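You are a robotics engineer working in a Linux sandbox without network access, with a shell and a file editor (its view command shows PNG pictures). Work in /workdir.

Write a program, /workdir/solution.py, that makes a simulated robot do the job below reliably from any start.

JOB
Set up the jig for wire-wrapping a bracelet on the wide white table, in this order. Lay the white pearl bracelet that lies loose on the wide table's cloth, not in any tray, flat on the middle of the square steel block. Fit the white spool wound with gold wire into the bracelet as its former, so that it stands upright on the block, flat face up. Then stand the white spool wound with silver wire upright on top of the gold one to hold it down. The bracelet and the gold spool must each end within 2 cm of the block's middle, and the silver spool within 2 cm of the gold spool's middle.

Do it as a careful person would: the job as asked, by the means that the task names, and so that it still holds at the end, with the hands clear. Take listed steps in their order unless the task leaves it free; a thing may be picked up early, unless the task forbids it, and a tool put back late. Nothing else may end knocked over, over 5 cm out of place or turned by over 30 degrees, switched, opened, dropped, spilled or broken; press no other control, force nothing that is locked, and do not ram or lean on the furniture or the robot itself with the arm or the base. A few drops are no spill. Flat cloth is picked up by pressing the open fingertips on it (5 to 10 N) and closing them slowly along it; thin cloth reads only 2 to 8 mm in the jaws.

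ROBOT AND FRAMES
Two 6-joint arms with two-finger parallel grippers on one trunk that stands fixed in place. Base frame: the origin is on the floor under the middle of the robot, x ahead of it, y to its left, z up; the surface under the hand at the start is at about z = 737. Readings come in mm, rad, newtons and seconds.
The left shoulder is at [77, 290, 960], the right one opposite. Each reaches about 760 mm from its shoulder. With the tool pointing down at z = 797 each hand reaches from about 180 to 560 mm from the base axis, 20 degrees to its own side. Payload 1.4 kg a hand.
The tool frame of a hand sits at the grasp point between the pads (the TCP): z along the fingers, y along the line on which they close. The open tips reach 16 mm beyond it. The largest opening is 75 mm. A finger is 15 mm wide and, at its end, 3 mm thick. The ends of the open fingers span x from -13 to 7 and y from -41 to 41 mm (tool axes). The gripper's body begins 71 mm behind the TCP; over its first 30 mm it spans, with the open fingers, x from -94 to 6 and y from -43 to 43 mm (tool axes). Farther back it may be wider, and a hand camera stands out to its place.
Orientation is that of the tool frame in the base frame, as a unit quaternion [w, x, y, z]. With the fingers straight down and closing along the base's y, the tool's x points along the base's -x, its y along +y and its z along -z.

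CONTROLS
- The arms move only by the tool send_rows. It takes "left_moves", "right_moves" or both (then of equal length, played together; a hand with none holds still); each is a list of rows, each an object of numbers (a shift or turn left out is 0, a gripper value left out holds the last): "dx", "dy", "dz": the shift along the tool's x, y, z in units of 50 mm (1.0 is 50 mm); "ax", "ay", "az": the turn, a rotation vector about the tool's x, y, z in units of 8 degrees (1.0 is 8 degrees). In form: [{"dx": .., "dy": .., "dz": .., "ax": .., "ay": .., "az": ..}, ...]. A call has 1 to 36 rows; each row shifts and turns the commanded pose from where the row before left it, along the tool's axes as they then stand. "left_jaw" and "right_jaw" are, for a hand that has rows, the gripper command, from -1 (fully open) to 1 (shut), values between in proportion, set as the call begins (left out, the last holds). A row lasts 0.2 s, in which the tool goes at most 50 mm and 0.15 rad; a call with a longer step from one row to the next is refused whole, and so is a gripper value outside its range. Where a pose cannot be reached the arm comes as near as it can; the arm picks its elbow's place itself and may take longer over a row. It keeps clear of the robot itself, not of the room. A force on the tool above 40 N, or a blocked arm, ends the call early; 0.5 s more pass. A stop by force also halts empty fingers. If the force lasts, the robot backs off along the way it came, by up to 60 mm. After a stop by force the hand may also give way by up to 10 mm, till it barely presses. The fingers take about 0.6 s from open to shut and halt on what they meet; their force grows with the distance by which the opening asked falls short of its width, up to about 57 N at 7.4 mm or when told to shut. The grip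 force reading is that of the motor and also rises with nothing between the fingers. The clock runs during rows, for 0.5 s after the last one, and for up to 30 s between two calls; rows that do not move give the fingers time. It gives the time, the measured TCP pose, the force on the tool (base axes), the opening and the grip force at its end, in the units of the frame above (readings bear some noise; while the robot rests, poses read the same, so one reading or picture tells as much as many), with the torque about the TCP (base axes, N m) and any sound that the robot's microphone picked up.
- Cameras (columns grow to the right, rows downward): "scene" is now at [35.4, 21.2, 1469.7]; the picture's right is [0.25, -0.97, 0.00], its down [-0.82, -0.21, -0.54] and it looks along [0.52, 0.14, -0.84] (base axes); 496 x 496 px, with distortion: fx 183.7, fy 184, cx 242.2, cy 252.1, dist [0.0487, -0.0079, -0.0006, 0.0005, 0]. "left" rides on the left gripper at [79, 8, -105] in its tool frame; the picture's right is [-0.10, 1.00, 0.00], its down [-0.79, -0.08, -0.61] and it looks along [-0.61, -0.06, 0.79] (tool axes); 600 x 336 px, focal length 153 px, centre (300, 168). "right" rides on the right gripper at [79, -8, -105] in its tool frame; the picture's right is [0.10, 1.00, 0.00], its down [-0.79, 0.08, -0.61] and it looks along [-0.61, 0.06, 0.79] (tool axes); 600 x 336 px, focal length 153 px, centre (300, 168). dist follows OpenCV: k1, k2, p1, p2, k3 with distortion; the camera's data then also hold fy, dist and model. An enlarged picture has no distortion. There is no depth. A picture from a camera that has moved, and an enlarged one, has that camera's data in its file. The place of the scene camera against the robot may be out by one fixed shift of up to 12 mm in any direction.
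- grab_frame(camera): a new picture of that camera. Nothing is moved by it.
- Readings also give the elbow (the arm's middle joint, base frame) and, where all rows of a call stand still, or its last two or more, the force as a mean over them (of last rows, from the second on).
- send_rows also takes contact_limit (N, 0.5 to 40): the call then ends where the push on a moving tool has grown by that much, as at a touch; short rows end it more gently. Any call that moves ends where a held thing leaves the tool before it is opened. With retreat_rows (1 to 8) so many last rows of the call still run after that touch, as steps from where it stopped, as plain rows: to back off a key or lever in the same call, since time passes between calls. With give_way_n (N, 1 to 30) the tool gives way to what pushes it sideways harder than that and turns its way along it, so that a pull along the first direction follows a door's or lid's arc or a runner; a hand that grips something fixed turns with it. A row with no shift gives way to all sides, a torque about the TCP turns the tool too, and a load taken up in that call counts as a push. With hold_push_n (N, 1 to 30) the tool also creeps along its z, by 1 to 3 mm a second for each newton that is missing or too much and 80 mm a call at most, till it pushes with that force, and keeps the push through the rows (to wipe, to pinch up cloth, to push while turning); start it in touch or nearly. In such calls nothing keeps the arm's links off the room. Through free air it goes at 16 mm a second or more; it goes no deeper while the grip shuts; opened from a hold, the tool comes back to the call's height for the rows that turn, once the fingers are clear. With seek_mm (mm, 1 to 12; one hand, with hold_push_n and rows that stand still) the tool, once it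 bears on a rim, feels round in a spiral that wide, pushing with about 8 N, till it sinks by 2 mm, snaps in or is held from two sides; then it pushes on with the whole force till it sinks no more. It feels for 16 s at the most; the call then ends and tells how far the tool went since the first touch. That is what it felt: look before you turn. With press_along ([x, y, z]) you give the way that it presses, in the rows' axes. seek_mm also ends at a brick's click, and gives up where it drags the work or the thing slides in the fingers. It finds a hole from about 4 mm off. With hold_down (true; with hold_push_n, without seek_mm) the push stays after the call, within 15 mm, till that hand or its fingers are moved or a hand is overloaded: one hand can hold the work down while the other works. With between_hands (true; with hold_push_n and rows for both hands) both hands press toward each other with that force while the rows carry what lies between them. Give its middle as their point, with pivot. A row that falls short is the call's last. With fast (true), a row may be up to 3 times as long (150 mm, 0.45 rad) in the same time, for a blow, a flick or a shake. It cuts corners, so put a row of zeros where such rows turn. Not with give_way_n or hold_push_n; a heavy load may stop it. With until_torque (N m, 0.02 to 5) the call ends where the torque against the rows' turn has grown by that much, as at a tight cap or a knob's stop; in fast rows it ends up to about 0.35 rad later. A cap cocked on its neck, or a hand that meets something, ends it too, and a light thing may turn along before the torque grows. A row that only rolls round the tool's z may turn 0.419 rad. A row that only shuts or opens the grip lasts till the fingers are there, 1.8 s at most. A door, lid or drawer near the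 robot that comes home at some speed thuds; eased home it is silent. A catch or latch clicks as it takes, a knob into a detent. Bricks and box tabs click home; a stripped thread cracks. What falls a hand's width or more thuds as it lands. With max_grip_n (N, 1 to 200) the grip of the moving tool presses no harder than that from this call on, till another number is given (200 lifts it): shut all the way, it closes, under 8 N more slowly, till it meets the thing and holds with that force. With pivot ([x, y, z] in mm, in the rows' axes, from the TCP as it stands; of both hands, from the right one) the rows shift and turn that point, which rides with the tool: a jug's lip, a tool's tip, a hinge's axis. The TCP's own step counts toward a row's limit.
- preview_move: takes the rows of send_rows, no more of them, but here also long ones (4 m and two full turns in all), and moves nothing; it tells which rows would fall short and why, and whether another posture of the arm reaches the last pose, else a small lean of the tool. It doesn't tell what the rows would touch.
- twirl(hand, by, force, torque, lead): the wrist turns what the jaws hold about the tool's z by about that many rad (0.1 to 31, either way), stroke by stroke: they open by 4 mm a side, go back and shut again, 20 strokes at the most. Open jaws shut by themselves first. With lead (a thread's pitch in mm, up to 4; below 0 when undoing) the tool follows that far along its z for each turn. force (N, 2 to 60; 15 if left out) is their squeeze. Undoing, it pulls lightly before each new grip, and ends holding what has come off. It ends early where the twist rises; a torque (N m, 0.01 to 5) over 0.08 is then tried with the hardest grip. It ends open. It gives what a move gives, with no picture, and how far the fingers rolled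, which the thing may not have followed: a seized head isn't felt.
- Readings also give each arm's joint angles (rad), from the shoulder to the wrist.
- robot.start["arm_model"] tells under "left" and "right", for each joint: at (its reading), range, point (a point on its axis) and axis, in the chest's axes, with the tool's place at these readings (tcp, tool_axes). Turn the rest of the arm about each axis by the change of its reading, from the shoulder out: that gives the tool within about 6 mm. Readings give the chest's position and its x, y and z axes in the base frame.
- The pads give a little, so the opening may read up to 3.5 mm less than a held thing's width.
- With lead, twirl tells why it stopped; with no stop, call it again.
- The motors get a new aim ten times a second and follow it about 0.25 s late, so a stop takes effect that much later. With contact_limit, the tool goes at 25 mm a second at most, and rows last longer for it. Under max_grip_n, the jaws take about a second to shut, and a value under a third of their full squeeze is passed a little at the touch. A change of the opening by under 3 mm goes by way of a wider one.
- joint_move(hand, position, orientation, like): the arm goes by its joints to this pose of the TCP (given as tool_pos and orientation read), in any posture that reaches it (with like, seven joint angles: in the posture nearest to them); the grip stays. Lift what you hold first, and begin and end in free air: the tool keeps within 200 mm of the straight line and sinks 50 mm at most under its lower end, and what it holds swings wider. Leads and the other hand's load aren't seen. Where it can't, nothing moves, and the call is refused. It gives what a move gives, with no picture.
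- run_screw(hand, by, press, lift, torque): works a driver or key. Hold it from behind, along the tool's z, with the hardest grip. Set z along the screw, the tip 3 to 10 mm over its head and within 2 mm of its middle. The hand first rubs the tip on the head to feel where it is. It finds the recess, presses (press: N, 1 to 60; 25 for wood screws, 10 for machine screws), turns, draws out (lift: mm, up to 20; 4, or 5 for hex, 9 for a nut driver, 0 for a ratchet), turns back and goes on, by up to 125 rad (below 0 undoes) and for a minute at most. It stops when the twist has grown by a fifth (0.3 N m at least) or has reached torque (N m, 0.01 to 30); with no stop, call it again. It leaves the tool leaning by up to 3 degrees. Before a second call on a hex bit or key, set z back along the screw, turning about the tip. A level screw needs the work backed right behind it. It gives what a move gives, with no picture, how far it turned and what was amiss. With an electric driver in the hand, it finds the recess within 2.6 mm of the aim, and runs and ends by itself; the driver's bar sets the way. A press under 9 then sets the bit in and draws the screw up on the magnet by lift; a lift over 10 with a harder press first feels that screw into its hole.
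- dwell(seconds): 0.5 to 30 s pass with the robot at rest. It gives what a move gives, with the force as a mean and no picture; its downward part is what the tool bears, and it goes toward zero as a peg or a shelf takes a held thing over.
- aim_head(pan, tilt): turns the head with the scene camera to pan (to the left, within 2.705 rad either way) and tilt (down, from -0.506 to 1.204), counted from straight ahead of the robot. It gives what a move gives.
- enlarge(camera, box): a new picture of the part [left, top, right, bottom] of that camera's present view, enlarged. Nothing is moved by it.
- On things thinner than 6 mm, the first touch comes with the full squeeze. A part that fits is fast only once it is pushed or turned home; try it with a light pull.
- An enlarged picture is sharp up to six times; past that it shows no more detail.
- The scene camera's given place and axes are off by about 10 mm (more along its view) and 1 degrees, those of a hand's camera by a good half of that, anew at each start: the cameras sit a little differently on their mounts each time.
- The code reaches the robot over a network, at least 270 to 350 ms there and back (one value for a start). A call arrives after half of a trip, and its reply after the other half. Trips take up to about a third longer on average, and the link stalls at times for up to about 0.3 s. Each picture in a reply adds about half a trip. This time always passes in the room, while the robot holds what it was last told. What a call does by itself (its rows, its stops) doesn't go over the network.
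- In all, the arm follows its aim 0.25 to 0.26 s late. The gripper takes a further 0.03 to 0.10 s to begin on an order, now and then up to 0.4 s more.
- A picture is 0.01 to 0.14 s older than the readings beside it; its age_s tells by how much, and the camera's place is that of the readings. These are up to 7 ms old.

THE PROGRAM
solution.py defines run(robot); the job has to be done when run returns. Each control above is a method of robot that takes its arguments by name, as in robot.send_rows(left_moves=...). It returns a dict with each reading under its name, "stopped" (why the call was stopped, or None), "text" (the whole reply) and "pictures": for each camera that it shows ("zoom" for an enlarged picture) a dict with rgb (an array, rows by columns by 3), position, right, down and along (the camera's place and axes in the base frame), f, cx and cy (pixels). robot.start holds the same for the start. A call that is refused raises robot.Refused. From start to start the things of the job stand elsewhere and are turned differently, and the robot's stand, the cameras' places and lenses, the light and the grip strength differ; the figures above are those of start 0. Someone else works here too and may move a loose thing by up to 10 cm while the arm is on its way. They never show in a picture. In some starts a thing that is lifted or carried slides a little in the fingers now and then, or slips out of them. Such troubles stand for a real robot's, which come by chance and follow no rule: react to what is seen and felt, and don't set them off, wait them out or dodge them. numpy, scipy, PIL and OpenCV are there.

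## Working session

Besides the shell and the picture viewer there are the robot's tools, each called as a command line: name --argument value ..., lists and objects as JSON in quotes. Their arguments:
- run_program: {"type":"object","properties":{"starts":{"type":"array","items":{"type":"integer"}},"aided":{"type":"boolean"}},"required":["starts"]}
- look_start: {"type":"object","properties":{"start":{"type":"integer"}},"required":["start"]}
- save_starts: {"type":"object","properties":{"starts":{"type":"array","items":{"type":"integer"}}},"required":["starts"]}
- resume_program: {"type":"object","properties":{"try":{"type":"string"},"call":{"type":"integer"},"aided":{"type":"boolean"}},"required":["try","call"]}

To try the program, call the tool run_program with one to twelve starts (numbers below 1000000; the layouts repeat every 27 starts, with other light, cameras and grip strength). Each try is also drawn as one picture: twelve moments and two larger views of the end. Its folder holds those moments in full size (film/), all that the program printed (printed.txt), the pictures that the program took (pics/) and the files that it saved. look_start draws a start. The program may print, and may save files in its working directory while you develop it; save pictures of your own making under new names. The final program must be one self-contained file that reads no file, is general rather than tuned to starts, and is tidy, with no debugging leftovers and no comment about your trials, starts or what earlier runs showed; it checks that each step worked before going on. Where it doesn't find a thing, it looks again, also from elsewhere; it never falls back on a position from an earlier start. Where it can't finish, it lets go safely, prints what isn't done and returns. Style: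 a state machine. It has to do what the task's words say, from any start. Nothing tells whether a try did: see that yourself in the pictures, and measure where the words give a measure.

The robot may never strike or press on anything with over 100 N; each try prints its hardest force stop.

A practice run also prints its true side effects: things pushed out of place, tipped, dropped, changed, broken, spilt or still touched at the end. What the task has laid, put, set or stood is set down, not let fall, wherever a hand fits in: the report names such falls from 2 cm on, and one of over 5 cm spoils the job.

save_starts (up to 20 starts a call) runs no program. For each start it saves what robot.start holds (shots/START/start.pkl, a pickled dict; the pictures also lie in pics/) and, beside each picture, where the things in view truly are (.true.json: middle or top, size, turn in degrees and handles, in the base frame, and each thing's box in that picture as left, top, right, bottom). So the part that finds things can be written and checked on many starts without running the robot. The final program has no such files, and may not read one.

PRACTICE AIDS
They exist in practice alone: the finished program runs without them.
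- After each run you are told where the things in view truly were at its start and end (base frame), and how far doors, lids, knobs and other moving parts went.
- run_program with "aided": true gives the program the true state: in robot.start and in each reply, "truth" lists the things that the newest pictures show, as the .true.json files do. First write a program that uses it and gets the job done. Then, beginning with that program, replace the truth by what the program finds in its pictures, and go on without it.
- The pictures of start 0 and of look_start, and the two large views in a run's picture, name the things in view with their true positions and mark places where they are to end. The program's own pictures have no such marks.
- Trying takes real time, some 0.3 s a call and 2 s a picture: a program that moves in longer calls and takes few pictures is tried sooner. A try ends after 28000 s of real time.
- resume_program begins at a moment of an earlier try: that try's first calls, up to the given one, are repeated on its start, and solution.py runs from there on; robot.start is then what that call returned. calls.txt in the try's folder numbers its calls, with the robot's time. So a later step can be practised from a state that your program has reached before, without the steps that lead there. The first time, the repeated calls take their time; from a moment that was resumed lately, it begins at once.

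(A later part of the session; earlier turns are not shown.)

run_program --starts '[39,0,2,4,6,22]' --aided true

```text
start 39: the program ran to its end; ended at 626 s after 307 calls; force stops 0; side effects: wire spool tipped; picture: runs/028_start39/film.png
truly, at the start (base frame, mm): pearl bracelet middle [573.0, -140.0, 749.0], turned -165.0 degrees; steel bench block middle [474.0, 27.0, 755.0], turned 30.0 degrees; wire spool middle [631.0, 14.0, 758.0], turned -49.0 degrees; wire spool middle [470.0, 159.0, 758.0], turned 8.0 degrees; resin bottle cap middle [557.0, -635.0, 806.0], turned -17.0 degrees; small resin bottle middle [557.0, -635.0, 770.0], turned -17.0 degrees; necklace cord middle [511.0, -706.0, 746.0]; silicone mat middle [550.0, -360.0, 746.0], turned -1.0 degrees; gingham napkin middle [550.0, -360.0, 745.0], its own corners [[424.0, -507.0, 745.0], [669.0, -513.0, 745.0], [676.0, -213.0, 745.0], [431.0, -207.0, 745.0]], 100% lying open; ultraviolet torch middle [614.0, -687.0, 790.0], turned 48.0 degrees; silicone mat middle [560.0, 361.0, 746.0], turned 7.0 degrees; lemon napkin middle [560.0, 361.0, 745.0], its own corners [[434.0, 214.0, 745.0], [679.0, 208.0, 745.0], [686.0, 508.0, 745.0], [441.0, 514.0, 745.0]], 100% lying open
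truly, at the end (base frame, mm): pearl bracelet middle [472.0, 25.0, 769.0], turned -126.0 degrees; steel bench block middle [474.0, 27.0, 755.0], turned 30.0 degrees; wire spool middle [528.0, -39.0, 773.0], turned -136.0 degrees; wire spool middle [470.0, 159.0, 758.0], turned 8.0 degrees; silicone mat middle [550.0, -360.0, 746.0], turned -1.0 degrees; gingham napkin middle [550.0, -360.0, 745.0], its own corners [[424.0, -507.0, 745.0], [669.0, -513.0, 745.0], [676.0, -213.0, 745.0], [431.0, -207.0, 745.0]], 100% lying open; silicone mat middle [560.0, 361.0, 746.0], turned 7.0 degrees; lemon napkin middle [560.0, 361.0, 745.0], its own corners [[434.0, 214.0, 745.0], [679.0, 208.0, 745.0], [686.0, 508.0, 745.0], [441.0, 514.0, 745.0]], 100% lying open; resin bottle cap middle [557.0, -635.0, 806.0], turned -17.0 degrees; small resin bottle middle [557.0, -635.0, 770.0], turned -17.0 degrees; necklace cord middle [511.0, -706.0, 746.0]
DROP brac DROP brac [402.9  20.  744.9] pearl[400.0, 14.0, 761.0]t20 steel[474.0, 27.0, 755.0]t0 wire [631.0, 14.0, 758.0]t0 wire [470.0, 159.0, 758.0]t0
carry: dropped by the probe
lift: the left arm stopped: stopped in row 4 (left hand): the held thing left the tool; the commanded pose is now the measured one
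DROP gold DROP gold [532.4  24.3 744.9] pearl[472.0, 25.0, 769.0]t0 steel[474.0, 27.0, 755.0]t0 wire [542.0, 41.0, 770.0]t31 wire [470.0, 159.0, 758.0]t0
carry: dropped by the probe
DROP gold DROP gold [513.1 -31.4 744.4] pearl[472.0, 25.0, 769.0]t0 steel[474.0, 27.0, 755.0]t0 wire [528.0, -39.0, 773.0]t90 wire [470.0, 159.0, 758.0]t0
carry: dropped by the probe
Not done: placing the gold spool, the silver spool.

start 0: the program ran to its end; ended at 562 s after 296 calls; force stops 0; side effects: wire spool tipped; wire spool was let fall 4 cm into its place; picture: runs/028_start0/film.png
truly, at the start (base frame, mm): pearl bracelet middle [538.0, -46.0, 749.0], turned 20.0 degrees; steel bench block middle [409.0, -75.0, 755.0], turned 164.0 degrees; wire spool middle [604.0, 93.0, 758.0], turned -98.0 degrees; wire spool middle [364.0, 41.0, 758.0], turned 161.0 degrees; silicone mat middle [510.0, 311.0, 746.0], turned 7.0 degrees; lemon napkin middle [510.0, 311.0, 745.0], its own corners [[384.0, 164.0, 745.0], [629.0, 158.0, 745.0], [636.0, 458.0, 745.0], [391.0, 464.0, 745.0]], 100% lying open; silicone mat middle [500.0, -410.0, 746.0], turned -1.0 degrees; gingham napkin middle [500.0, -410.0, 745.0], its own corners [[374.0, -557.0, 745.0], [619.0, -563.0, 745.0], [626.0, -263.0, 745.0], [381.0, -257.0, 745.0]], 100% lying open
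truly, at the end (base frame, mm): pearl bracelet middle [407.0, -77.0, 769.0], turned 24.0 degrees; steel bench block middle [409.0, -75.0, 755.0], turned 164.0 degrees; wire spool middle [532.0, -83.0, 758.0], turned -90.0 degrees; wire spool middle [364.0, 41.0, 758.0], turned 161.0 degrees; silicone mat middle [500.0, -410.0, 746.0], turned -1.0 degrees; gingham napkin middle [500.0, -410.0, 745.0], its own corners [[374.0, -557.0, 745.0], [619.0, -563.0, 745.0], [626.0, -263.0, 745.0], [381.0, -257.0, 745.0]], 100% lying open; silicone mat middle [510.0, 311.0, 746.0], turned 7.0 degrees; lemon napkin middle [510.0, 311.0, 745.0], its own corners [[384.0, 164.0, 745.0], [629.0, 158.0, 745.0], [636.0, 458.0, 745.0], [391.0, 464.0, 745.0]], 100% lying open; ultraviolet torch button middle [563.0, 642.0, 838.0], slid to -0.0 (shut 0.0, open 2.0); resin bottle cap middle [507.0, -685.0, 806.0], turned -17.0 degrees; ultraviolet torch middle [563.0, 642.0, 790.0], turned 61.0 degrees; resin bottle cap middle [622.0, 603.0, 806.0], turned 39.0 degrees; small resin bottle middle [507.0, -685.0, 770.0], turned -17.0 degrees; small resin bottle middle [622.0, 603.0, 770.0], turned 39.0 degrees; stirring stick middle [681.0, -501.0, 746.0], turned 13.0 degrees
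truly, parts that move: ultraviolet torch button slides from 0 (shut) to 2 (open) mm: -0 at the start, -0 to -0 on the way, -0 at the end
DROP brac DROP brac [ 459.1 -102.7  745.5] pearl[464.0, -103.0, 764.0]t25 steel[409.0, -75.0, 755.0]t0 wire [604.0, 93.0, 758.0]t0 wire [364.0, 41.0, 758.0]t0
carry: dropped by the probe
DROP gold DROP gold [468.5 -69.4 743.8] pearl[407.0, -77.0, 769.0]t0 steel[409.0, -75.0, 755.0]t0 wire [532.0, -83.0, 758.0]t180 wire [364.0, 41.0, 758.0]t0
carry: dropped by the probe
approach: the right hand does not see the gold spool
approach: the right hand does not see the gold spool
descend: the right arm stopped: out of reach
approach: the left arm stopped: out of reach
approach: the left arm stopped: out of reach
approach: the left arm stopped: out of reach
approach: the left arm stopped: out of reach
approach: the left arm stopped: out of reach
approach: the left arm stopped: out of reach
approach: the left arm stopped: out of reach
approach: the left arm stopped: out of reach
approach: the left arm stopped: out of reach
approach: the left arm stopped: out of reach
approach: the left arm stopped: out of reach
Not done: placing the gold spool, the silver spool.

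start 2: the program ran to its end; ended at 1347 s after 484 calls; force stops 0; side effects: wire spool tipped; picture: runs/028_start2/film.png
truly, at the start (base frame, mm): pearl bracelet middle [547.0, -69.0, 749.0], turned 142.0 degrees; steel bench block middle [435.0, 87.0, 755.0], turned 165.0 degrees; wire spool middle [530.0, 210.0, 758.0], turned 145.0 degrees; wire spool middle [306.0, 92.0, 758.0], turned 74.0 degrees; resin bottle cap middle [457.0, -585.0, 806.0], turned -17.0 degrees; small resin bottle middle [457.0, -585.0, 770.0], turned -17.0 degrees; silicone mat middle [450.0, -310.0, 746.0], turned -1.0 degrees; gingham napkin middle [450.0, -310.0, 745.0], its own corners [[324.0, -457.0, 745.0], [569.0, -463.0, 745.0], [576.0, -163.0, 745.0], [331.0, -157.0, 745.0]], 100% lying open; necklace cord middle [411.0, -656.0, 746.0]; ultraviolet torch middle [514.0, -637.0, 790.0], turned 48.0 degrees; stirring stick middle [631.0, -401.0, 746.0], turned 13.0 degrees; clear tub middle [640.0, -561.0, 770.0], turned 0.0 degrees; stirring stick middle [647.0, -398.0, 746.0], turned 13.0 degrees; tissue pompom middle [622.0, -757.0, 862.0], turned -20.0 degrees; silicone mat middle [460.0, 411.0, 746.0], turned 7.0 degrees; lemon napkin middle [460.0, 411.0, 745.0], its own corners [[334.0, 264.0, 745.0], [579.0, 258.0, 745.0], [586.0, 558.0, 745.0], [341.0, 564.0, 745.0]], 100% lying open
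truly, at the end (base frame, mm): pearl bracelet middle [440.0, 86.0, 769.0], turned 164.0 degrees; steel bench block middle [435.0, 87.0, 755.0], turned 165.0 degrees; wire spool middle [311.0, -2.0, 758.0], turned 142.0 degrees; wire spool middle [306.0, 92.0, 758.0], turned 74.0 degrees; silicone mat middle [460.0, 411.0, 746.0], turned 7.0 degrees; lemon napkin middle [460.0, 411.0, 745.0], its own corners [[334.0, 264.0, 745.0], [579.0, 258.0, 745.0], [586.0, 558.0, 745.0], [341.0, 564.0, 745.0]], 100% lying open; silicone mat middle [450.0, -310.0, 746.0], turned -1.0 degrees; gingham napkin middle [450.0, -310.0, 745.0], its own corners [[324.0, -457.0, 745.0], [569.0, -463.0, 745.0], [576.0, -163.0, 745.0], [331.0, -157.0, 745.0]], 100% lying open; resin bottle cap middle [457.0, -585.0, 806.0], turned -17.0 degrees; small resin bottle middle [457.0, -585.0, 770.0], turned -17.0 degrees; ultraviolet torch button middle [514.0, -637.0, 838.0], slid to -0.0 (shut 0.0, open 2.0); ultraviolet torch middle [514.0, -637.0, 790.0], turned 48.0 degrees; necklace cord middle [411.0, -656.0, 746.0]; stirring stick middle [631.0, -401.0, 746.0], turned 13.0 degrees; stirring stick middle [647.0, -398.0, 746.0], turned 13.0 degrees; clear tub middle [640.0, -561.0, 770.0], turned 0.0 degrees
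truly, parts that move: ultraviolet torch button slides from 0 (shut) to 2 (open) mm: -0 at the start, -0 to -0 on the way, -0 at the end; jet lighter trigger slides from 0 (shut) to 2 (open) mm: -0 at the start, -0 to -0 on the way, -0 at the end
DROP brac DROP brac [475.9  51.4 744.8] pearl[483.0, 37.0, 762.0]t21 steel[435.0, 87.0, 755.0]t0 wire [530.0, 210.0, 758.0]t0 wire [306.0, 92.0, 758.0]t0
carry: dropped by the probe
DROP gold DROP gold [462.4 156.  745.2] pearl[440.0, 87.0, 769.0]t0 steel[435.0, 87.0, 755.0]t0 wire [474.0, 172.0, 758.0]t0 wire [306.0, 92.0, 758.0]t0
carry: dropped by the probe
DROP gold DROP gold [475.9 120.5 744.8] pearl[440.0, 86.0, 769.0]t0 steel[435.0, 87.0, 755.0]t0 wire [480.0, 172.0, 776.0]t113 wire [306.0, 92.0, 758.0]t0
carry: dropped by the probe
approach: the left hand does not see the gold spool
approach: the right hand does not see the gold spool
approach: the left hand does not see the gold spool
approach: the left hand does not see the gold spool
approach: the right hand does not see the gold spool
approach: the left hand does not see the gold spool
approach: the left hand does not see the gold spool
approach: the right hand does not see the gold spool
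approach: the right hand does not see the gold spool
approach: the left hand does not see the gold spool
approach: the right hand does not see the gold spool
approach: the left hand does not see the gold spool
Not done: placing the gold spool, the silver spool.

start 4: the program ran to its end; ended at 1063 s after 430 calls; force stops 0; side effects: wire spool tipped; wire spool was let fall 4 cm into its place; picture: runs/028_start4/film.png
truly, at the start (base frame, mm): pearl bracelet middle [552.0, -123.0, 749.0], turned -166.0 degrees; steel bench block middle [383.0, -52.0, 755.0], turned -108.0 degrees; wire spool middle [495.0, 90.0, 758.0], turned -180.0 degrees; wire spool middle [389.0, 101.0, 758.0], turned -164.0 degrees; silicone mat middle [460.0, 311.0, 746.0], turned 7.0 degrees; lemon napkin middle [460.0, 311.0, 745.0], its own corners [[334.0, 164.0, 745.0], [579.0, 158.0, 745.0], [586.0, 458.0, 745.0], [341.0, 464.0, 745.0]], 100% lying open; silicone mat middle [450.0, -410.0, 746.0], turned -1.0 degrees; gingham napkin middle [450.0, -410.0, 745.0], its own corners [[324.0, -557.0, 745.0], [569.0, -563.0, 745.0], [576.0, -263.0, 745.0], [331.0, -257.0, 745.0]], 100% lying open; stirring stick middle [647.0, 113.0, 746.0], turned 25.0 degrees; stirring stick middle [662.0, 120.0, 746.0], turned 25.0 degrees
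truly, at the end (base frame, mm): pearl bracelet middle [388.0, -50.0, 769.0], turned -179.0 degrees; steel bench block middle [383.0, -52.0, 755.0], turned -108.0 degrees; wire spool middle [430.0, 64.0, 758.0], turned 170.0 degrees; wire spool middle [386.0, 106.0, 758.0], turned -160.0 degrees; silicone mat middle [450.0, -410.0, 746.0], turned -1.0 degrees; gingham napkin middle [450.0, -410.0, 745.0], its own corners [[324.0, -557.0, 745.0], [569.0, -563.0, 745.0], [576.0, -263.0, 745.0], [331.0, -257.0, 745.0]], 100% lying open; silicone mat middle [460.0, 311.0, 746.0], turned 7.0 degrees; lemon napkin middle [460.0, 311.0, 745.0], its own corners [[334.0, 164.0, 745.0], [579.0, 158.0, 745.0], [586.0, 458.0, 745.0], [341.0, 464.0, 745.0]], 100% lying open; resin bottle cap middle [457.0, -685.0, 806.0], turned -17.0 degrees; resin bottle cap middle [572.0, 603.0, 806.0], turned 39.0 degrees; ultraviolet torch middle [513.0, 642.0, 790.0], turned 61.0 degrees; small resin bottle middle [457.0, -685.0, 770.0], turned -17.0 degrees; small resin bottle middle [572.0, 603.0, 770.0], turned 39.0 degrees; stirring stick middle [631.0, -501.0, 746.0], turned 13.0 degrees; glass bead middle [647.0, 517.0, 754.0], turned 0.0 degrees; stirring stick middle [647.0, -498.0, 746.0], turned 13.0 degrees
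truly, parts that move: ultraviolet torch button slides from 0 (shut) to 2 (open) mm: -0 at the start, -0 to -0 on the way, -0 at the end
DROP brac DROP brac [380.4   7.8 745.5] pearl[387.0, 12.0, 764.0]t25 steel[383.0, -52.0, 755.0]t0 wire [495.0, 90.0, 758.0]t0 wire [389.0, 101.0, 758.0]t0
carry: dropped by the probe
DROP gold DROP gold [364.1 -88.8 745.2] pearl[388.0, -50.0, 769.0]t0 steel[383.0, -52.0, 755.0]t0 wire [361.0, -117.0, 770.0]t29 wire [389.0, 101.0, 758.0]t0
carry: dropped by the probe
DROP gold DROP gold [407.4   7.5 744.7] pearl[388.0, -50.0, 769.0]t0 steel[383.0, -52.0, 755.0]t0 wire [430.0, 64.0, 758.0]t180 wire [386.0, 106.0, 758.0]t0
carry: dropped by the probe
approach: the right hand does not see the gold spool
approach: the left hand does not see the gold spool
approach: the left hand does not see the gold spool
survey: the gold spool is not to be found
survey: the gold spool is not to be found
approach: the right hand does not see the gold spool
approach: the left hand does not see the gold spool
approach: the left hand does not see the gold spool
survey: the gold spool is not to be found
approach: the left hand does not see the gold spool
survey: the gold spool is not to be found
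approach: the left hand does not see the gold spool
survey: the gold spool is not to be found
Not done: placing the gold spool, the silver spool.

start 6: the program ran to its end; ended at 735 s after 384 calls; force stops 1, the hardest at 40 N; side effects: wire spool tipped; picture: runs/028_start6/film.png
truly, at the start (base frame, mm): pearl bracelet middle [410.0, -130.0, 749.0], turned -59.0 degrees; steel bench block middle [559.0, -50.0, 755.0], turned 169.0 degrees; wire spool middle [625.0, 118.0, 758.0], turned -82.0 degrees; wire spool middle [436.0, 153.0, 758.0], turned 56.0 degrees; silicone mat middle [500.0, -360.0, 746.0], turned -1.0 degrees; gingham napkin middle [500.0, -360.0, 745.0], its own corners [[374.0, -507.0, 745.0], [619.0, -513.0, 745.0], [626.0, -213.0, 745.0], [381.0, -207.0, 745.0]], 100% lying open; silicone mat middle [510.0, 361.0, 746.0], turned 7.0 degrees; lemon napkin middle [510.0, 361.0, 745.0], its own corners [[384.0, 214.0, 745.0], [629.0, 208.0, 745.0], [636.0, 508.0, 745.0], [391.0, 514.0, 745.0]], 100% lying open
truly, at the end (base frame, mm): pearl bracelet middle [564.0, -49.0, 769.0], turned -68.0 degrees; steel bench block middle [559.0, -50.0, 755.0], turned 169.0 degrees; wire spool middle [559.0, -136.0, 772.0], turned -171.0 degrees; wire spool middle [436.0, 153.0, 758.0], turned 56.0 degrees; silicone mat middle [500.0, -360.0, 746.0], turned -1.0 degrees; gingham napkin middle [501.0, -360.0, 745.0], its own corners [[373.0, -505.0, 745.0], [618.0, -513.0, 745.0], [627.0, -213.0, 745.0], [390.0, -213.0, 752.0]], 99% lying open; silicone mat middle [510.0, 361.0, 746.0], turned 7.0 degrees; lemon napkin middle [510.0, 361.0, 745.0], its own corners [[384.0, 214.0, 745.0], [629.0, 208.0, 745.0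], [636.0, 508.0, 745.0], [391.0, 514.0, 745.0]], 100% lying open; resin bottle cap middle [507.0, -635.0, 806.0], turned -17.0 degrees; small resin bottle middle [507.0, -635.0, 770.0], turned -17.0 degrees; ultraviolet torch button middle [564.0, -687.0, 838.0], slid to -0.0 (shut 0.0, open 2.0); ultraviolet torch button middle [563.0, 692.0, 838.0], slid to -0.0 (shut 0.0, open 2.0); necklace cord middle [461.0, -706.0, 746.0]; ultraviolet torch middle [564.0, -687.0, 790.0], turned 48.0 degrees; ultraviolet torch middle [563.0, 692.0, 790.0], turned 61.0 degrees; resin bottle cap middle [622.0, 653.0, 806.0], turned 39.0 degrees
truly, parts that move: ultraviolet torch button slides from 0 (shut) to 2 (open) mm: -0 at the start, -0 to -0 on the way, -0 at the end; jet lighter trigger slides from 0 (shut) to 2 (open) mm: -0 at the start, -0 to -0 on the way, -0 at the end
DROP brac DROP brac [ 517.8 -104.7  744.9] pearl[513.0, -107.0, 762.0]t20 steel[559.0, -50.0, 755.0]t0 wire [625.0, 118.0, 758.0]t0 wire [436.0, 153.0, 758.0]t0
carry: dropped by the probe
grasp: the right arm stopped: stopped in row 1 (right hand): the force on the tool passed its limit at 40 N (the readings are from after the stop); the commanded pose is now the measured one
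descend: the gold spool is no longer where it was seen
DROP gold DROP gold [508.8 -66.6 743.9] pearl[564.0, -50.0, 769.0]t0 steel[559.0, -50.0, 755.0]t0 wire [490.0, -50.0, 770.0]t30 wire [436.0, 153.0, 758.0]t0
carry: dropped by the probe
lift: the right arm stopped: stopped in row 7 (right hand): the held thing left the tool; the commanded pose is now the measured one
DROP gold DROP gold [ 556.6 -111.6  745.1] pearl[564.0, -49.0, 769.0]t0 steel[559.0, -50.0, 755.0]t0 wire [553.0, -117.0, 770.0]t31 wire [436.0, 153.0, 758.0]t0
carry: dropped by the probe
descend: the gold spool is no longer where it was seen
Not done: placing the gold spool, the silver spool.

start 22: the program ran to its end; ended at 840 s after 351 calls; force stops 0; side effects: wire spool tipped; wire spool was let fall 4 cm into its place; picture: runs/028_start22/film.png
truly, at the start (base frame, mm): pearl bracelet middle [469.0, -133.0, 749.0], turned 112.0 degrees; steel bench block middle [433.0, -10.0, 755.0], turned 72.0 degrees; wire spool middle [567.0, 23.0, 758.0], turned 81.0 degrees; wire spool middle [369.0, 119.0, 758.0], turned 55.0 degrees; silicone mat middle [460.0, 361.0, 746.0], turned 7.0 degrees; lemon napkin middle [460.0, 361.0, 745.0], its own corners [[334.0, 214.0, 745.0], [579.0, 208.0, 745.0], [586.0, 508.0, 745.0], [341.0, 514.0, 745.0]], 100% lying open; silicone mat middle [450.0, -360.0, 746.0], turned -1.0 degrees; gingham napkin middle [450.0, -360.0, 745.0], its own corners [[324.0, -507.0, 745.0], [569.0, -513.0, 745.0], [576.0, -213.0, 745.0], [331.0, -207.0, 745.0]], 100% lying open; stirring stick middle [647.0, 163.0, 746.0], turned 25.0 degrees; stirring stick middle [662.0, 170.0, 746.0], turned 25.0 degrees; stirring stick middle [631.0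, -451.0, 746.0], turned 13.0 degrees; jet lighter middle [778.0, -286.0, 799.0], turned 93.0 degrees; stirring stick middle [647.0, -448.0, 746.0], turned 13.0 degrees
truly, at the end (base frame, mm): pearl bracelet middle [435.0, -10.0, 769.0], turned 123.0 degrees; steel bench block middle [433.0, -10.0, 755.0], turned 72.0 degrees; wire spool middle [380.0, -92.0, 773.0], turned -31.0 degrees; wire spool middle [369.0, 119.0, 758.0], turned 55.0 degrees; silicone mat middle [450.0, -360.0, 746.0], turned -1.0 degrees; gingham napkin middle [450.0, -360.0, 745.0], its own corners [[324.0, -507.0, 745.0], [569.0, -513.0, 745.0], [576.0, -213.0, 745.0], [331.0, -207.0, 745.0]], 100% lying open; silicone mat middle [460.0, 361.0, 746.0], turned 7.0 degrees; lemon napkin middle [460.0, 361.0, 745.0], its own corners [[334.0, 214.0, 745.0], [579.0, 208.0, 745.0], [586.0, 508.0, 745.0], [341.0, 514.0, 745.0]], 100% lying open; resin bottle cap middle [457.0, -635.0, 806.0], turned -17.0 degrees; small resin bottle middle [457.0, -635.0, 770.0], turned -17.0 degrees; ultraviolet torch button middle [514.0, -687.0, 838.0], slid to -0.0 (shut 0.0, open 2.0); ultraviolet torch button middle [513.0, 692.0, 838.0], slid to -0.0 (shut 0.0, open 2.0); stirring stick middle [631.0, -451.0, 746.0], turned 13.0 degrees; resin bottle cap middle [572.0, 653.0, 806.0], turned 39.0 degrees; ultraviolet torch middle [514.0, -687.0, 790.0], turned 48.0 degrees; necklace cord middle [411.0, -706.0, 746.0]
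truly, parts that move: ultraviolet torch button slides from 0 (shut) to 2 (open) mm: -0 at the start, -0 to -0 on the way, -0 at the end
DROP brac DROP brac [410.5 -68.6 745.1] pearl[411.0, -75.0, 762.0]t22 steel[433.0, -10.0, 755.0]t0 wire [567.0, 23.0, 758.0]t0 wire [369.0, 119.0, 758.0]t0
carry: dropped by the probe
DROP gold DROP gold [422.4 -59.7 744.5] pearl[435.0, -10.0, 769.0]t0 steel[433.0, -10.0, 755.0]t0 wire [402.0, -73.0, 769.0]t27 wire [369.0, 119.0, 758.0]t0
carry: dropped by the probe
DROP gold DROP gold [396.1 -60.7 745. ] pearl[435.0, -10.0, 769.0]t0 steel[433.0, -10.0, 755.0]t0 wire [380.0, -92.0, 773.0]t90 wire [369.0, 119.0, 758.0]t0
carry: dropped by the probe
Not done: placing the gold spool, the silver spool.
```

```bash
cd /workdir && wc -l src/*.py && cat src/a_head.py src/b_shapes.py
```

```text
   85 src/a_head.py
  261 src/b_shapes.py
  299 src/c_vision.py
  234 src/d_hand.py
  228 src/e_plan.py
  585 src/f_job.py
   97 src/z_dev.py
 1789 total
"""Sets up the wire-wrapping jig: bracelet on the block, gold spool in it, silver spool on top.

The scene camera tells roughly where the things are. Each hand then measures them with its own
camera, by fitting their outlines to the edges in enlarged pictures, and steers the held thing
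onto its seat by what it sees of both. Lengths are in mm and angles in rad.
"""
from collections import deque, namedtuple
from contextlib import suppress
from copy import copy

import cv2
import numpy as np
from scipy.spatial.transform import Rotation

UP = np.array([0.0, 0.0, 1.0])
TABLE_Z = 745.0


# ---------------------------------------------------------------- geometry

def turn(vector):
    """The rotation matrix of a rotation vector."""
    return Rotation.from_rotvec(vector).as_matrix()


def turn_vector(matrix):
    return Rotation.from_matrix(matrix).as_rotvec()


def unit(v):
    return v / np.maximum(np.linalg.norm(v, axis=-1, keepdims=True), 1e-9)


def flat(v):
    return v * np.array([1.0, 1.0, 0.0])


def length(v):
    return float(np.linalg.norm(v))


def tipping(a, b):
    """The shortest rotation vector that takes direction a to direction b."""
    axis = np.cross(a, b)
    return unit(axis) * np.arctan2(length(axis), a @ b)


def angle(a, b):
    return length(tipping(a, b))


class Pose:
    """A place p and an orientation R."""

    def __init__(self, p, R=None):
        self.p = np.array(p, float)
        self.R = np.eye(3) if R is None else R

    def __matmul__(self, other):
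        return Pose(self.outward(other.p), self.R @ other.R)

    def inverse(self):
        return Pose(-self.p @ self.R, self.R.T)

    def outward(self, points):
        return points @ self.R.T + self.p

    def inward(self, points):
        return (points - self.p) @ self.R

    def shifted(self, by):
        return Pose(self.p + by, self.R)

    def with_axis(self, axis):
        return self.turned(tipping(self.axis, axis), self.p)

    def turned(self, vector, about):
        R = turn(vector)
        return Pose(about + R @ (self.p - about), R @ self.R)

    @property
    def axis(self):
        return self.R[:, 2]


# ---------------------------------------------------------------- shapes
# A shape's origin is the middle of its underside. Its outline is a set of edge samples: a point,
# a tangent that keeps the inside on the viewer's left, the picture channel in which the edge
# shows, and whether that channel rises (+1) or falls (-1) outward (0: either way).
# least_quality is what a fit needs in order to count, from afar and from close by.

LIGHT, GOLD = 0, 1
Outline = namedtuple("Outline", "points tangents channel sign")


def samples(points, tangents, channel, sign):
    count = len(points)
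    return Outline(points, tangents, np.full(count, channel), np.full(count, sign))


def joined(parts):
    return Outline(*(np.concatenate(column) for column in zip(*parts)))


def chosen(outline, keep):
    return Outline(*(column[keep] for column in outline))


def moved(outline, pose):
    return outline._replace(points=pose.outward(outline.points), tangents=outline.tangents @ pose.R.T)


def circle(radius, z, count, start=0.0, span=2 * np.pi):
    """Points and tangents of a level arc."""
    angles = start + span * (np.arange(count) + 0.5) / count
    cos, sin = np.cos(angles), np.sin(angles)
    return np.c_[radius * cos, radius * sin, np.full(count, z)], np.c_[-sin, cos, 0 * cos]


def line(a, b, count):
    a, b = np.array(a, float), np.array(b, float)
    share = (np.arange(count)[:, None] + 0.5) / count
    return a + share * (b - a), np.tile(unit(b - a), (count, 1))


def behind_cylinder(points, eye, radius, low, high):
    """Which points an upright cylinder round the z axis hides from the eye."""
    ray = unit(eye - points)
    rise = np.where(np.abs(ray[:, 2]) < 1e-6, 1e-6, ray[:, 2])
    ends = np.sort([(low - points[:, 2]) / rise, (high - points[:, 2]) / rise], axis=0)
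    first = np.maximum(ends[0], 0.0)
    nearest = -np.sum(flat(points) * ray, axis=1) / (np.sum(flat(ray) ** 2, axis=1) + 1e-9)
    inside = points + ray * np.clip(nearest, first, np.maximum(first, ends[1]))[:, None]
    return (ends[1] > first) & (np.linalg.norm(flat(inside), axis=1) < radius)


class Round:
    """A shape that is round as seen from above."""

    def spans(self, points, margin):
        return np.linalg.norm(flat(points), axis=1) < self.radius + margin


class Bracelet(Round):
    """A ring of 26 beads, every fifth one golden."""

    height, radius, string, bead = 8.0, 37.0, 33.2, 3.7
    face = height / 2
    turns = np.radians(np.arange(0, 360, 5))
    least_quality, swell = (0.19, 0.33), 0.3
    beads = circle(string, face, 26)[0]
    golden = np.arange(26) % 5 == 0

    def hides(self, points, eye, margin=0.0):
        ray = unit(eye - points)
        to_bead = self.beads[None] - points[:, None]
        ahead = np.einsum("pbk,pk->pb", to_bead, ray)
        aside = np.sum(to_bead ** 2, axis=2) - ahead ** 2
        return np.any((ahead > 0) & (aside < (self.bead + margin) ** 2), axis=1)

    def outline(self, eye, coarse):
        rim, along = circle(self.bead, 0.0, 14)
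        parts = []
        for middle, golden in zip(self.beads, self.golden):
            if golden or not coarse:
                toward = unit(eye - middle)
                right = unit(np.cross(UP, toward))
                axes = np.array([right, np.cross(toward, right), toward])
                parts.append(samples(middle + rim @ axes, along @ axes, GOLD if golden else LIGHT, -1))
        outline = joined(parts)
        lifted = outline.points + 0.5 * unit(eye - outline.points)
        return chosen(outline, ~self.hides(lifted, eye))

    def score(self, plan, yaw):
        beads = self.beads @ turn(UP * yaw).T
        plain = np.vstack([beads[~self.golden], circle(20, 0, 6)[0], circle(46, 0, 10)[0]])
        return plan.mean("gold", beads[self.golden]) - 1.5 * plan.mean("gold", plain)


class Spool(Round):
    """Two white flanges with wire between them and a dark hole down the middle."""

    height, radius, flange, wire, hole = 26.0, 27.9, 2.2, 24.5, 4.6
    face = height
    turns = [0.0]
    least_quality, swell = (0.2, 0.33), 0.01
    ways_up = Pose(np.zeros(3)), Pose(UP * height, np.diag([1.0, -1.0, -1.0]))

    def __init__(self, golden):
        self.golden = golden
        self.wire_edge = (GOLD, -1) if golden else (LIGHT, 0)

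    def hides(self, points, eye, margin=0.0):
        return (behind_cylinder(points, eye, self.wire + margin, 0.0, self.height)
                | behind_cylinder(points, eye, self.radius + margin, -margin, self.flange)
                | behind_cylinder(points, eye, self.radius + margin,
                                  self.height - self.flange, self.height + margin))

    def near_arc(self, eye, radius, z, count):
        half = np.arccos(min(radius / max(length(flat(eye)), 1e-6), 0.9))
        return circle(radius, z, count, np.arctan2(eye[1], eye[0]) - half, 2 * half)

    def flange_edges(self, eye, coarse, fallen):
        """The edges round the flange faces that look up at the eye. Rims are bright if it has fallen."""
        if eye[2] > self.height - self.flange:
            away = np.arctan2(-eye[1], -eye[0])
            yield samples(*circle(self.radius, self.height, 36, away - 1.7, 3.4), LIGHT, 0)
            yield samples(*self.near_arc(eye, self.radius, self.height - self.flange, 30),
                          *((GOLD, 1) if self.golden else (LIGHT, -1)))
            if fallen:
                yield samples(*self.near_arc(eye, self.radius, self.height, 20), LIGHT, 1)
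        if eye[2] > self.flange:
            if self.golden or not (coarse and fallen):
                yield samples(*self.near_arc(eye, self.wire, self.flange, 30), *self.wire_edge)
            if fallen:
                yield samples(*self.near_arc(eye, self.radius, self.flange, 30), LIGHT, 1)
            elif not coarse:
                yield samples(*self.near_arc(eye, self.radius, 0.0, 30), LIGHT, -1)

    def outline(self, eye, coarse, fallen=False):
        left, right = flat(self.near_arc(eye, self.wire, 0.0, 200)[0][[0, -1]])
        low, high = UP * self.flange, UP * (self.height - self.flange)
        parts = [samples(*line(left + high, left + low, 12), *self.wire_edge),
                 samples(*line(right + low, right + high, 12), *self.wire_edge)]
        for way in self.ways_up:
            parts += [moved(part, way) for part in self.flange_edges(way.inward(eye), coarse, fallen)]
        if unit(eye - UP * self.height)[2] > 0.05:
            parts.append(samples(*circle(self.hole, self.height, 24), LIGHT, 1))
        outline = joined(parts)
        lifted = outline.points + 0.3 * unit(eye - outline.points)
        return chosen(outline, ~self.hides(lifted, eye, -0.1))

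    def band(self, eye):
        """Points on the part of the wire that faces the eye and is not hidden."""
        points = np.vstack([self.near_arc(eye, self.wire, z, 16)[0][2:-2] for z in range(4, 23, 2)])
        return points[~self.hides(points + 4 * unit(eye - points), eye)]

    def score(self, plan, yaw):
        face = np.vstack([circle(11, 0, 12)[0], circle(19, 0, 16)[0]])
        depth = plan.mean("light", face) - plan.mean("light", circle(2, 0, 4)[0])
        return (0.5 * np.minimum(depth, 1.2) + 0.6 * plan.edges(*circle(self.radius, 0, 48))
                - plan.mean("colour", face) - plan.mean("rough", face))


class TippedSpool(Round):
    """A spool that is tipped toward x by an angle."""

    height, radius, face = 55.0, 31.0, 27.5
    turns = np.radians(np.arange(0, 360, 10))

    def __init__(self, spool, tilt):
        self.spool, self.golden = spool, spool.golden
        R = turn([0.0, tilt, 0.0])
        self.frame = Pose(UP * self.face - R[:, 2] * spool.height / 2, R)   # the spool's own pose

    def outline(self, eye, coarse):
        fallen = isinstance(self, FallenSpool)
        return moved(self.spool.outline(self.frame.inward(eye), coarse, fallen), self.frame)

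    def band(self, eye):
        return self.frame.outward(self.spool.band(self.frame.inward(eye)))

    def score(self, plan, yaw):
        pose = Pose(-UP * self.face, turn(UP * yaw))
        eye = pose.inward(plan.eye)
        outline = moved(self.outline(eye, False), pose)
        score = plan.edges(plan.flatten(outline.points[::2]), unit(plan.flatten(outline.tangents[::2])))
        band = pose.outward(self.band(eye)[::3])
        if self.golden and len(band):
            score *= 0.3 + plan.mean("colour", plan.flatten(band))
        return score


class FallenSpool(TippedSpool):
    """A spool that has come to rest on its rims."""

    least_quality, swell = (0.35, 0.38), 0.01

    def __init__(self, spool):
        super().__init__(spool, np.pi / 2)


class Block:
    """The square steel block."""

    height, radius, half = 20.0, 71.0, 49.6
    face = height
    turns = np.radians(np.arange(0, 90, 5))
    least_quality, swell = (0.38, 0.42), 0.01
    corners = half * np.array([[1, -1, 0], [1, 1, 0], [-1, 1, 0], [-1, -1, 0]], float)

    def spans(self, points, margin):
        return np.abs(flat(points)).max(axis=1) < self.half + margin

    def sides(self):
        return zip(self.corners, np.roll(self.corners, -1, axis=0))

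    def outline(self, eye, coarse):
        top = UP * (self.height - 0.4)
        facing = [eye @ unit(a + b) > self.half + 5 for a, b in self.sides()]
        parts = []
        for i, (a, b) in enumerate(self.sides()):
            parts.append(samples(*line(a + top, b + top, 24), LIGHT, 0))
            if facing[i] and not coarse:
                parts.append(samples(*line(a, b, 12), LIGHT, 0))
            if facing[i] != facing[i - 1]:
                parts.append(samples(*line(a, a + top, 5), LIGHT, 0))
        return joined(parts)

    def score(self, plan, yaw):
        R = turn(UP * yaw)
        sides = [plan.edges(*line(R @ a, R @ b, 16)) for a, b in self.sides()]
        face = np.vstack([circle(42, 0, 12)[0], circle(56, 0, 12)[0]])
        return (np.mean(sides, axis=0) + np.min(sides, axis=0)) / 2 - plan.mean("colour", face)


class Fingers:
    """The two fingers at some opening, in the tool frame."""

    swell = 0.01
    # One finger as seen from the hand's camera; y is counted from its gripping face.
    contour = np.array([[-80, 4, -60], [-3.8, 0, 16.5], [7, 0, 16], [7.6, 2, 15.2],
                        [10, 6.2, -14.2], [10.9, 24.9, -60], [5, 40, -75]])

    def __init__(self, opening):
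        one = self.contour + [0, opening / 2, 0]
        self.both = [one, (one * [1, -1, 1])[::-1]]

    def outline(self, eye, coarse):
        parts = []
        for contour in self.both:
            for a, b in zip(contour, contour[1:]):
                points, tangents = line(a, b, int(length(b - a) / 2) + 4)
                parts.append(chosen(samples(points, -tangents, LIGHT, 1), points[:, 2] > -12))
        return joined(parts)

    def bulk(self):
        """Points on the fingers, the gripper's body and its camera, and the room that each needs."""
        edges = [line(a, b, 8)[0] for contour in self.both for a, b in zip(contour, contour[1:])]
        body = [line([x, -55, -71], [x, 55, -71], 8)[0] for x in (-94, -44, 6)]
        camera = [line([79 + x, -20, z - 105], [79 + x, 20, z - 105], 3)[0]
                  for x, z in ((16, 0), (0, 16), (12, -16))]
        points = np.vstack(edges + body + camera)
        return points, np.clip(0.25 * (8 - points[:, 2]), -2.0, 8.0)
```

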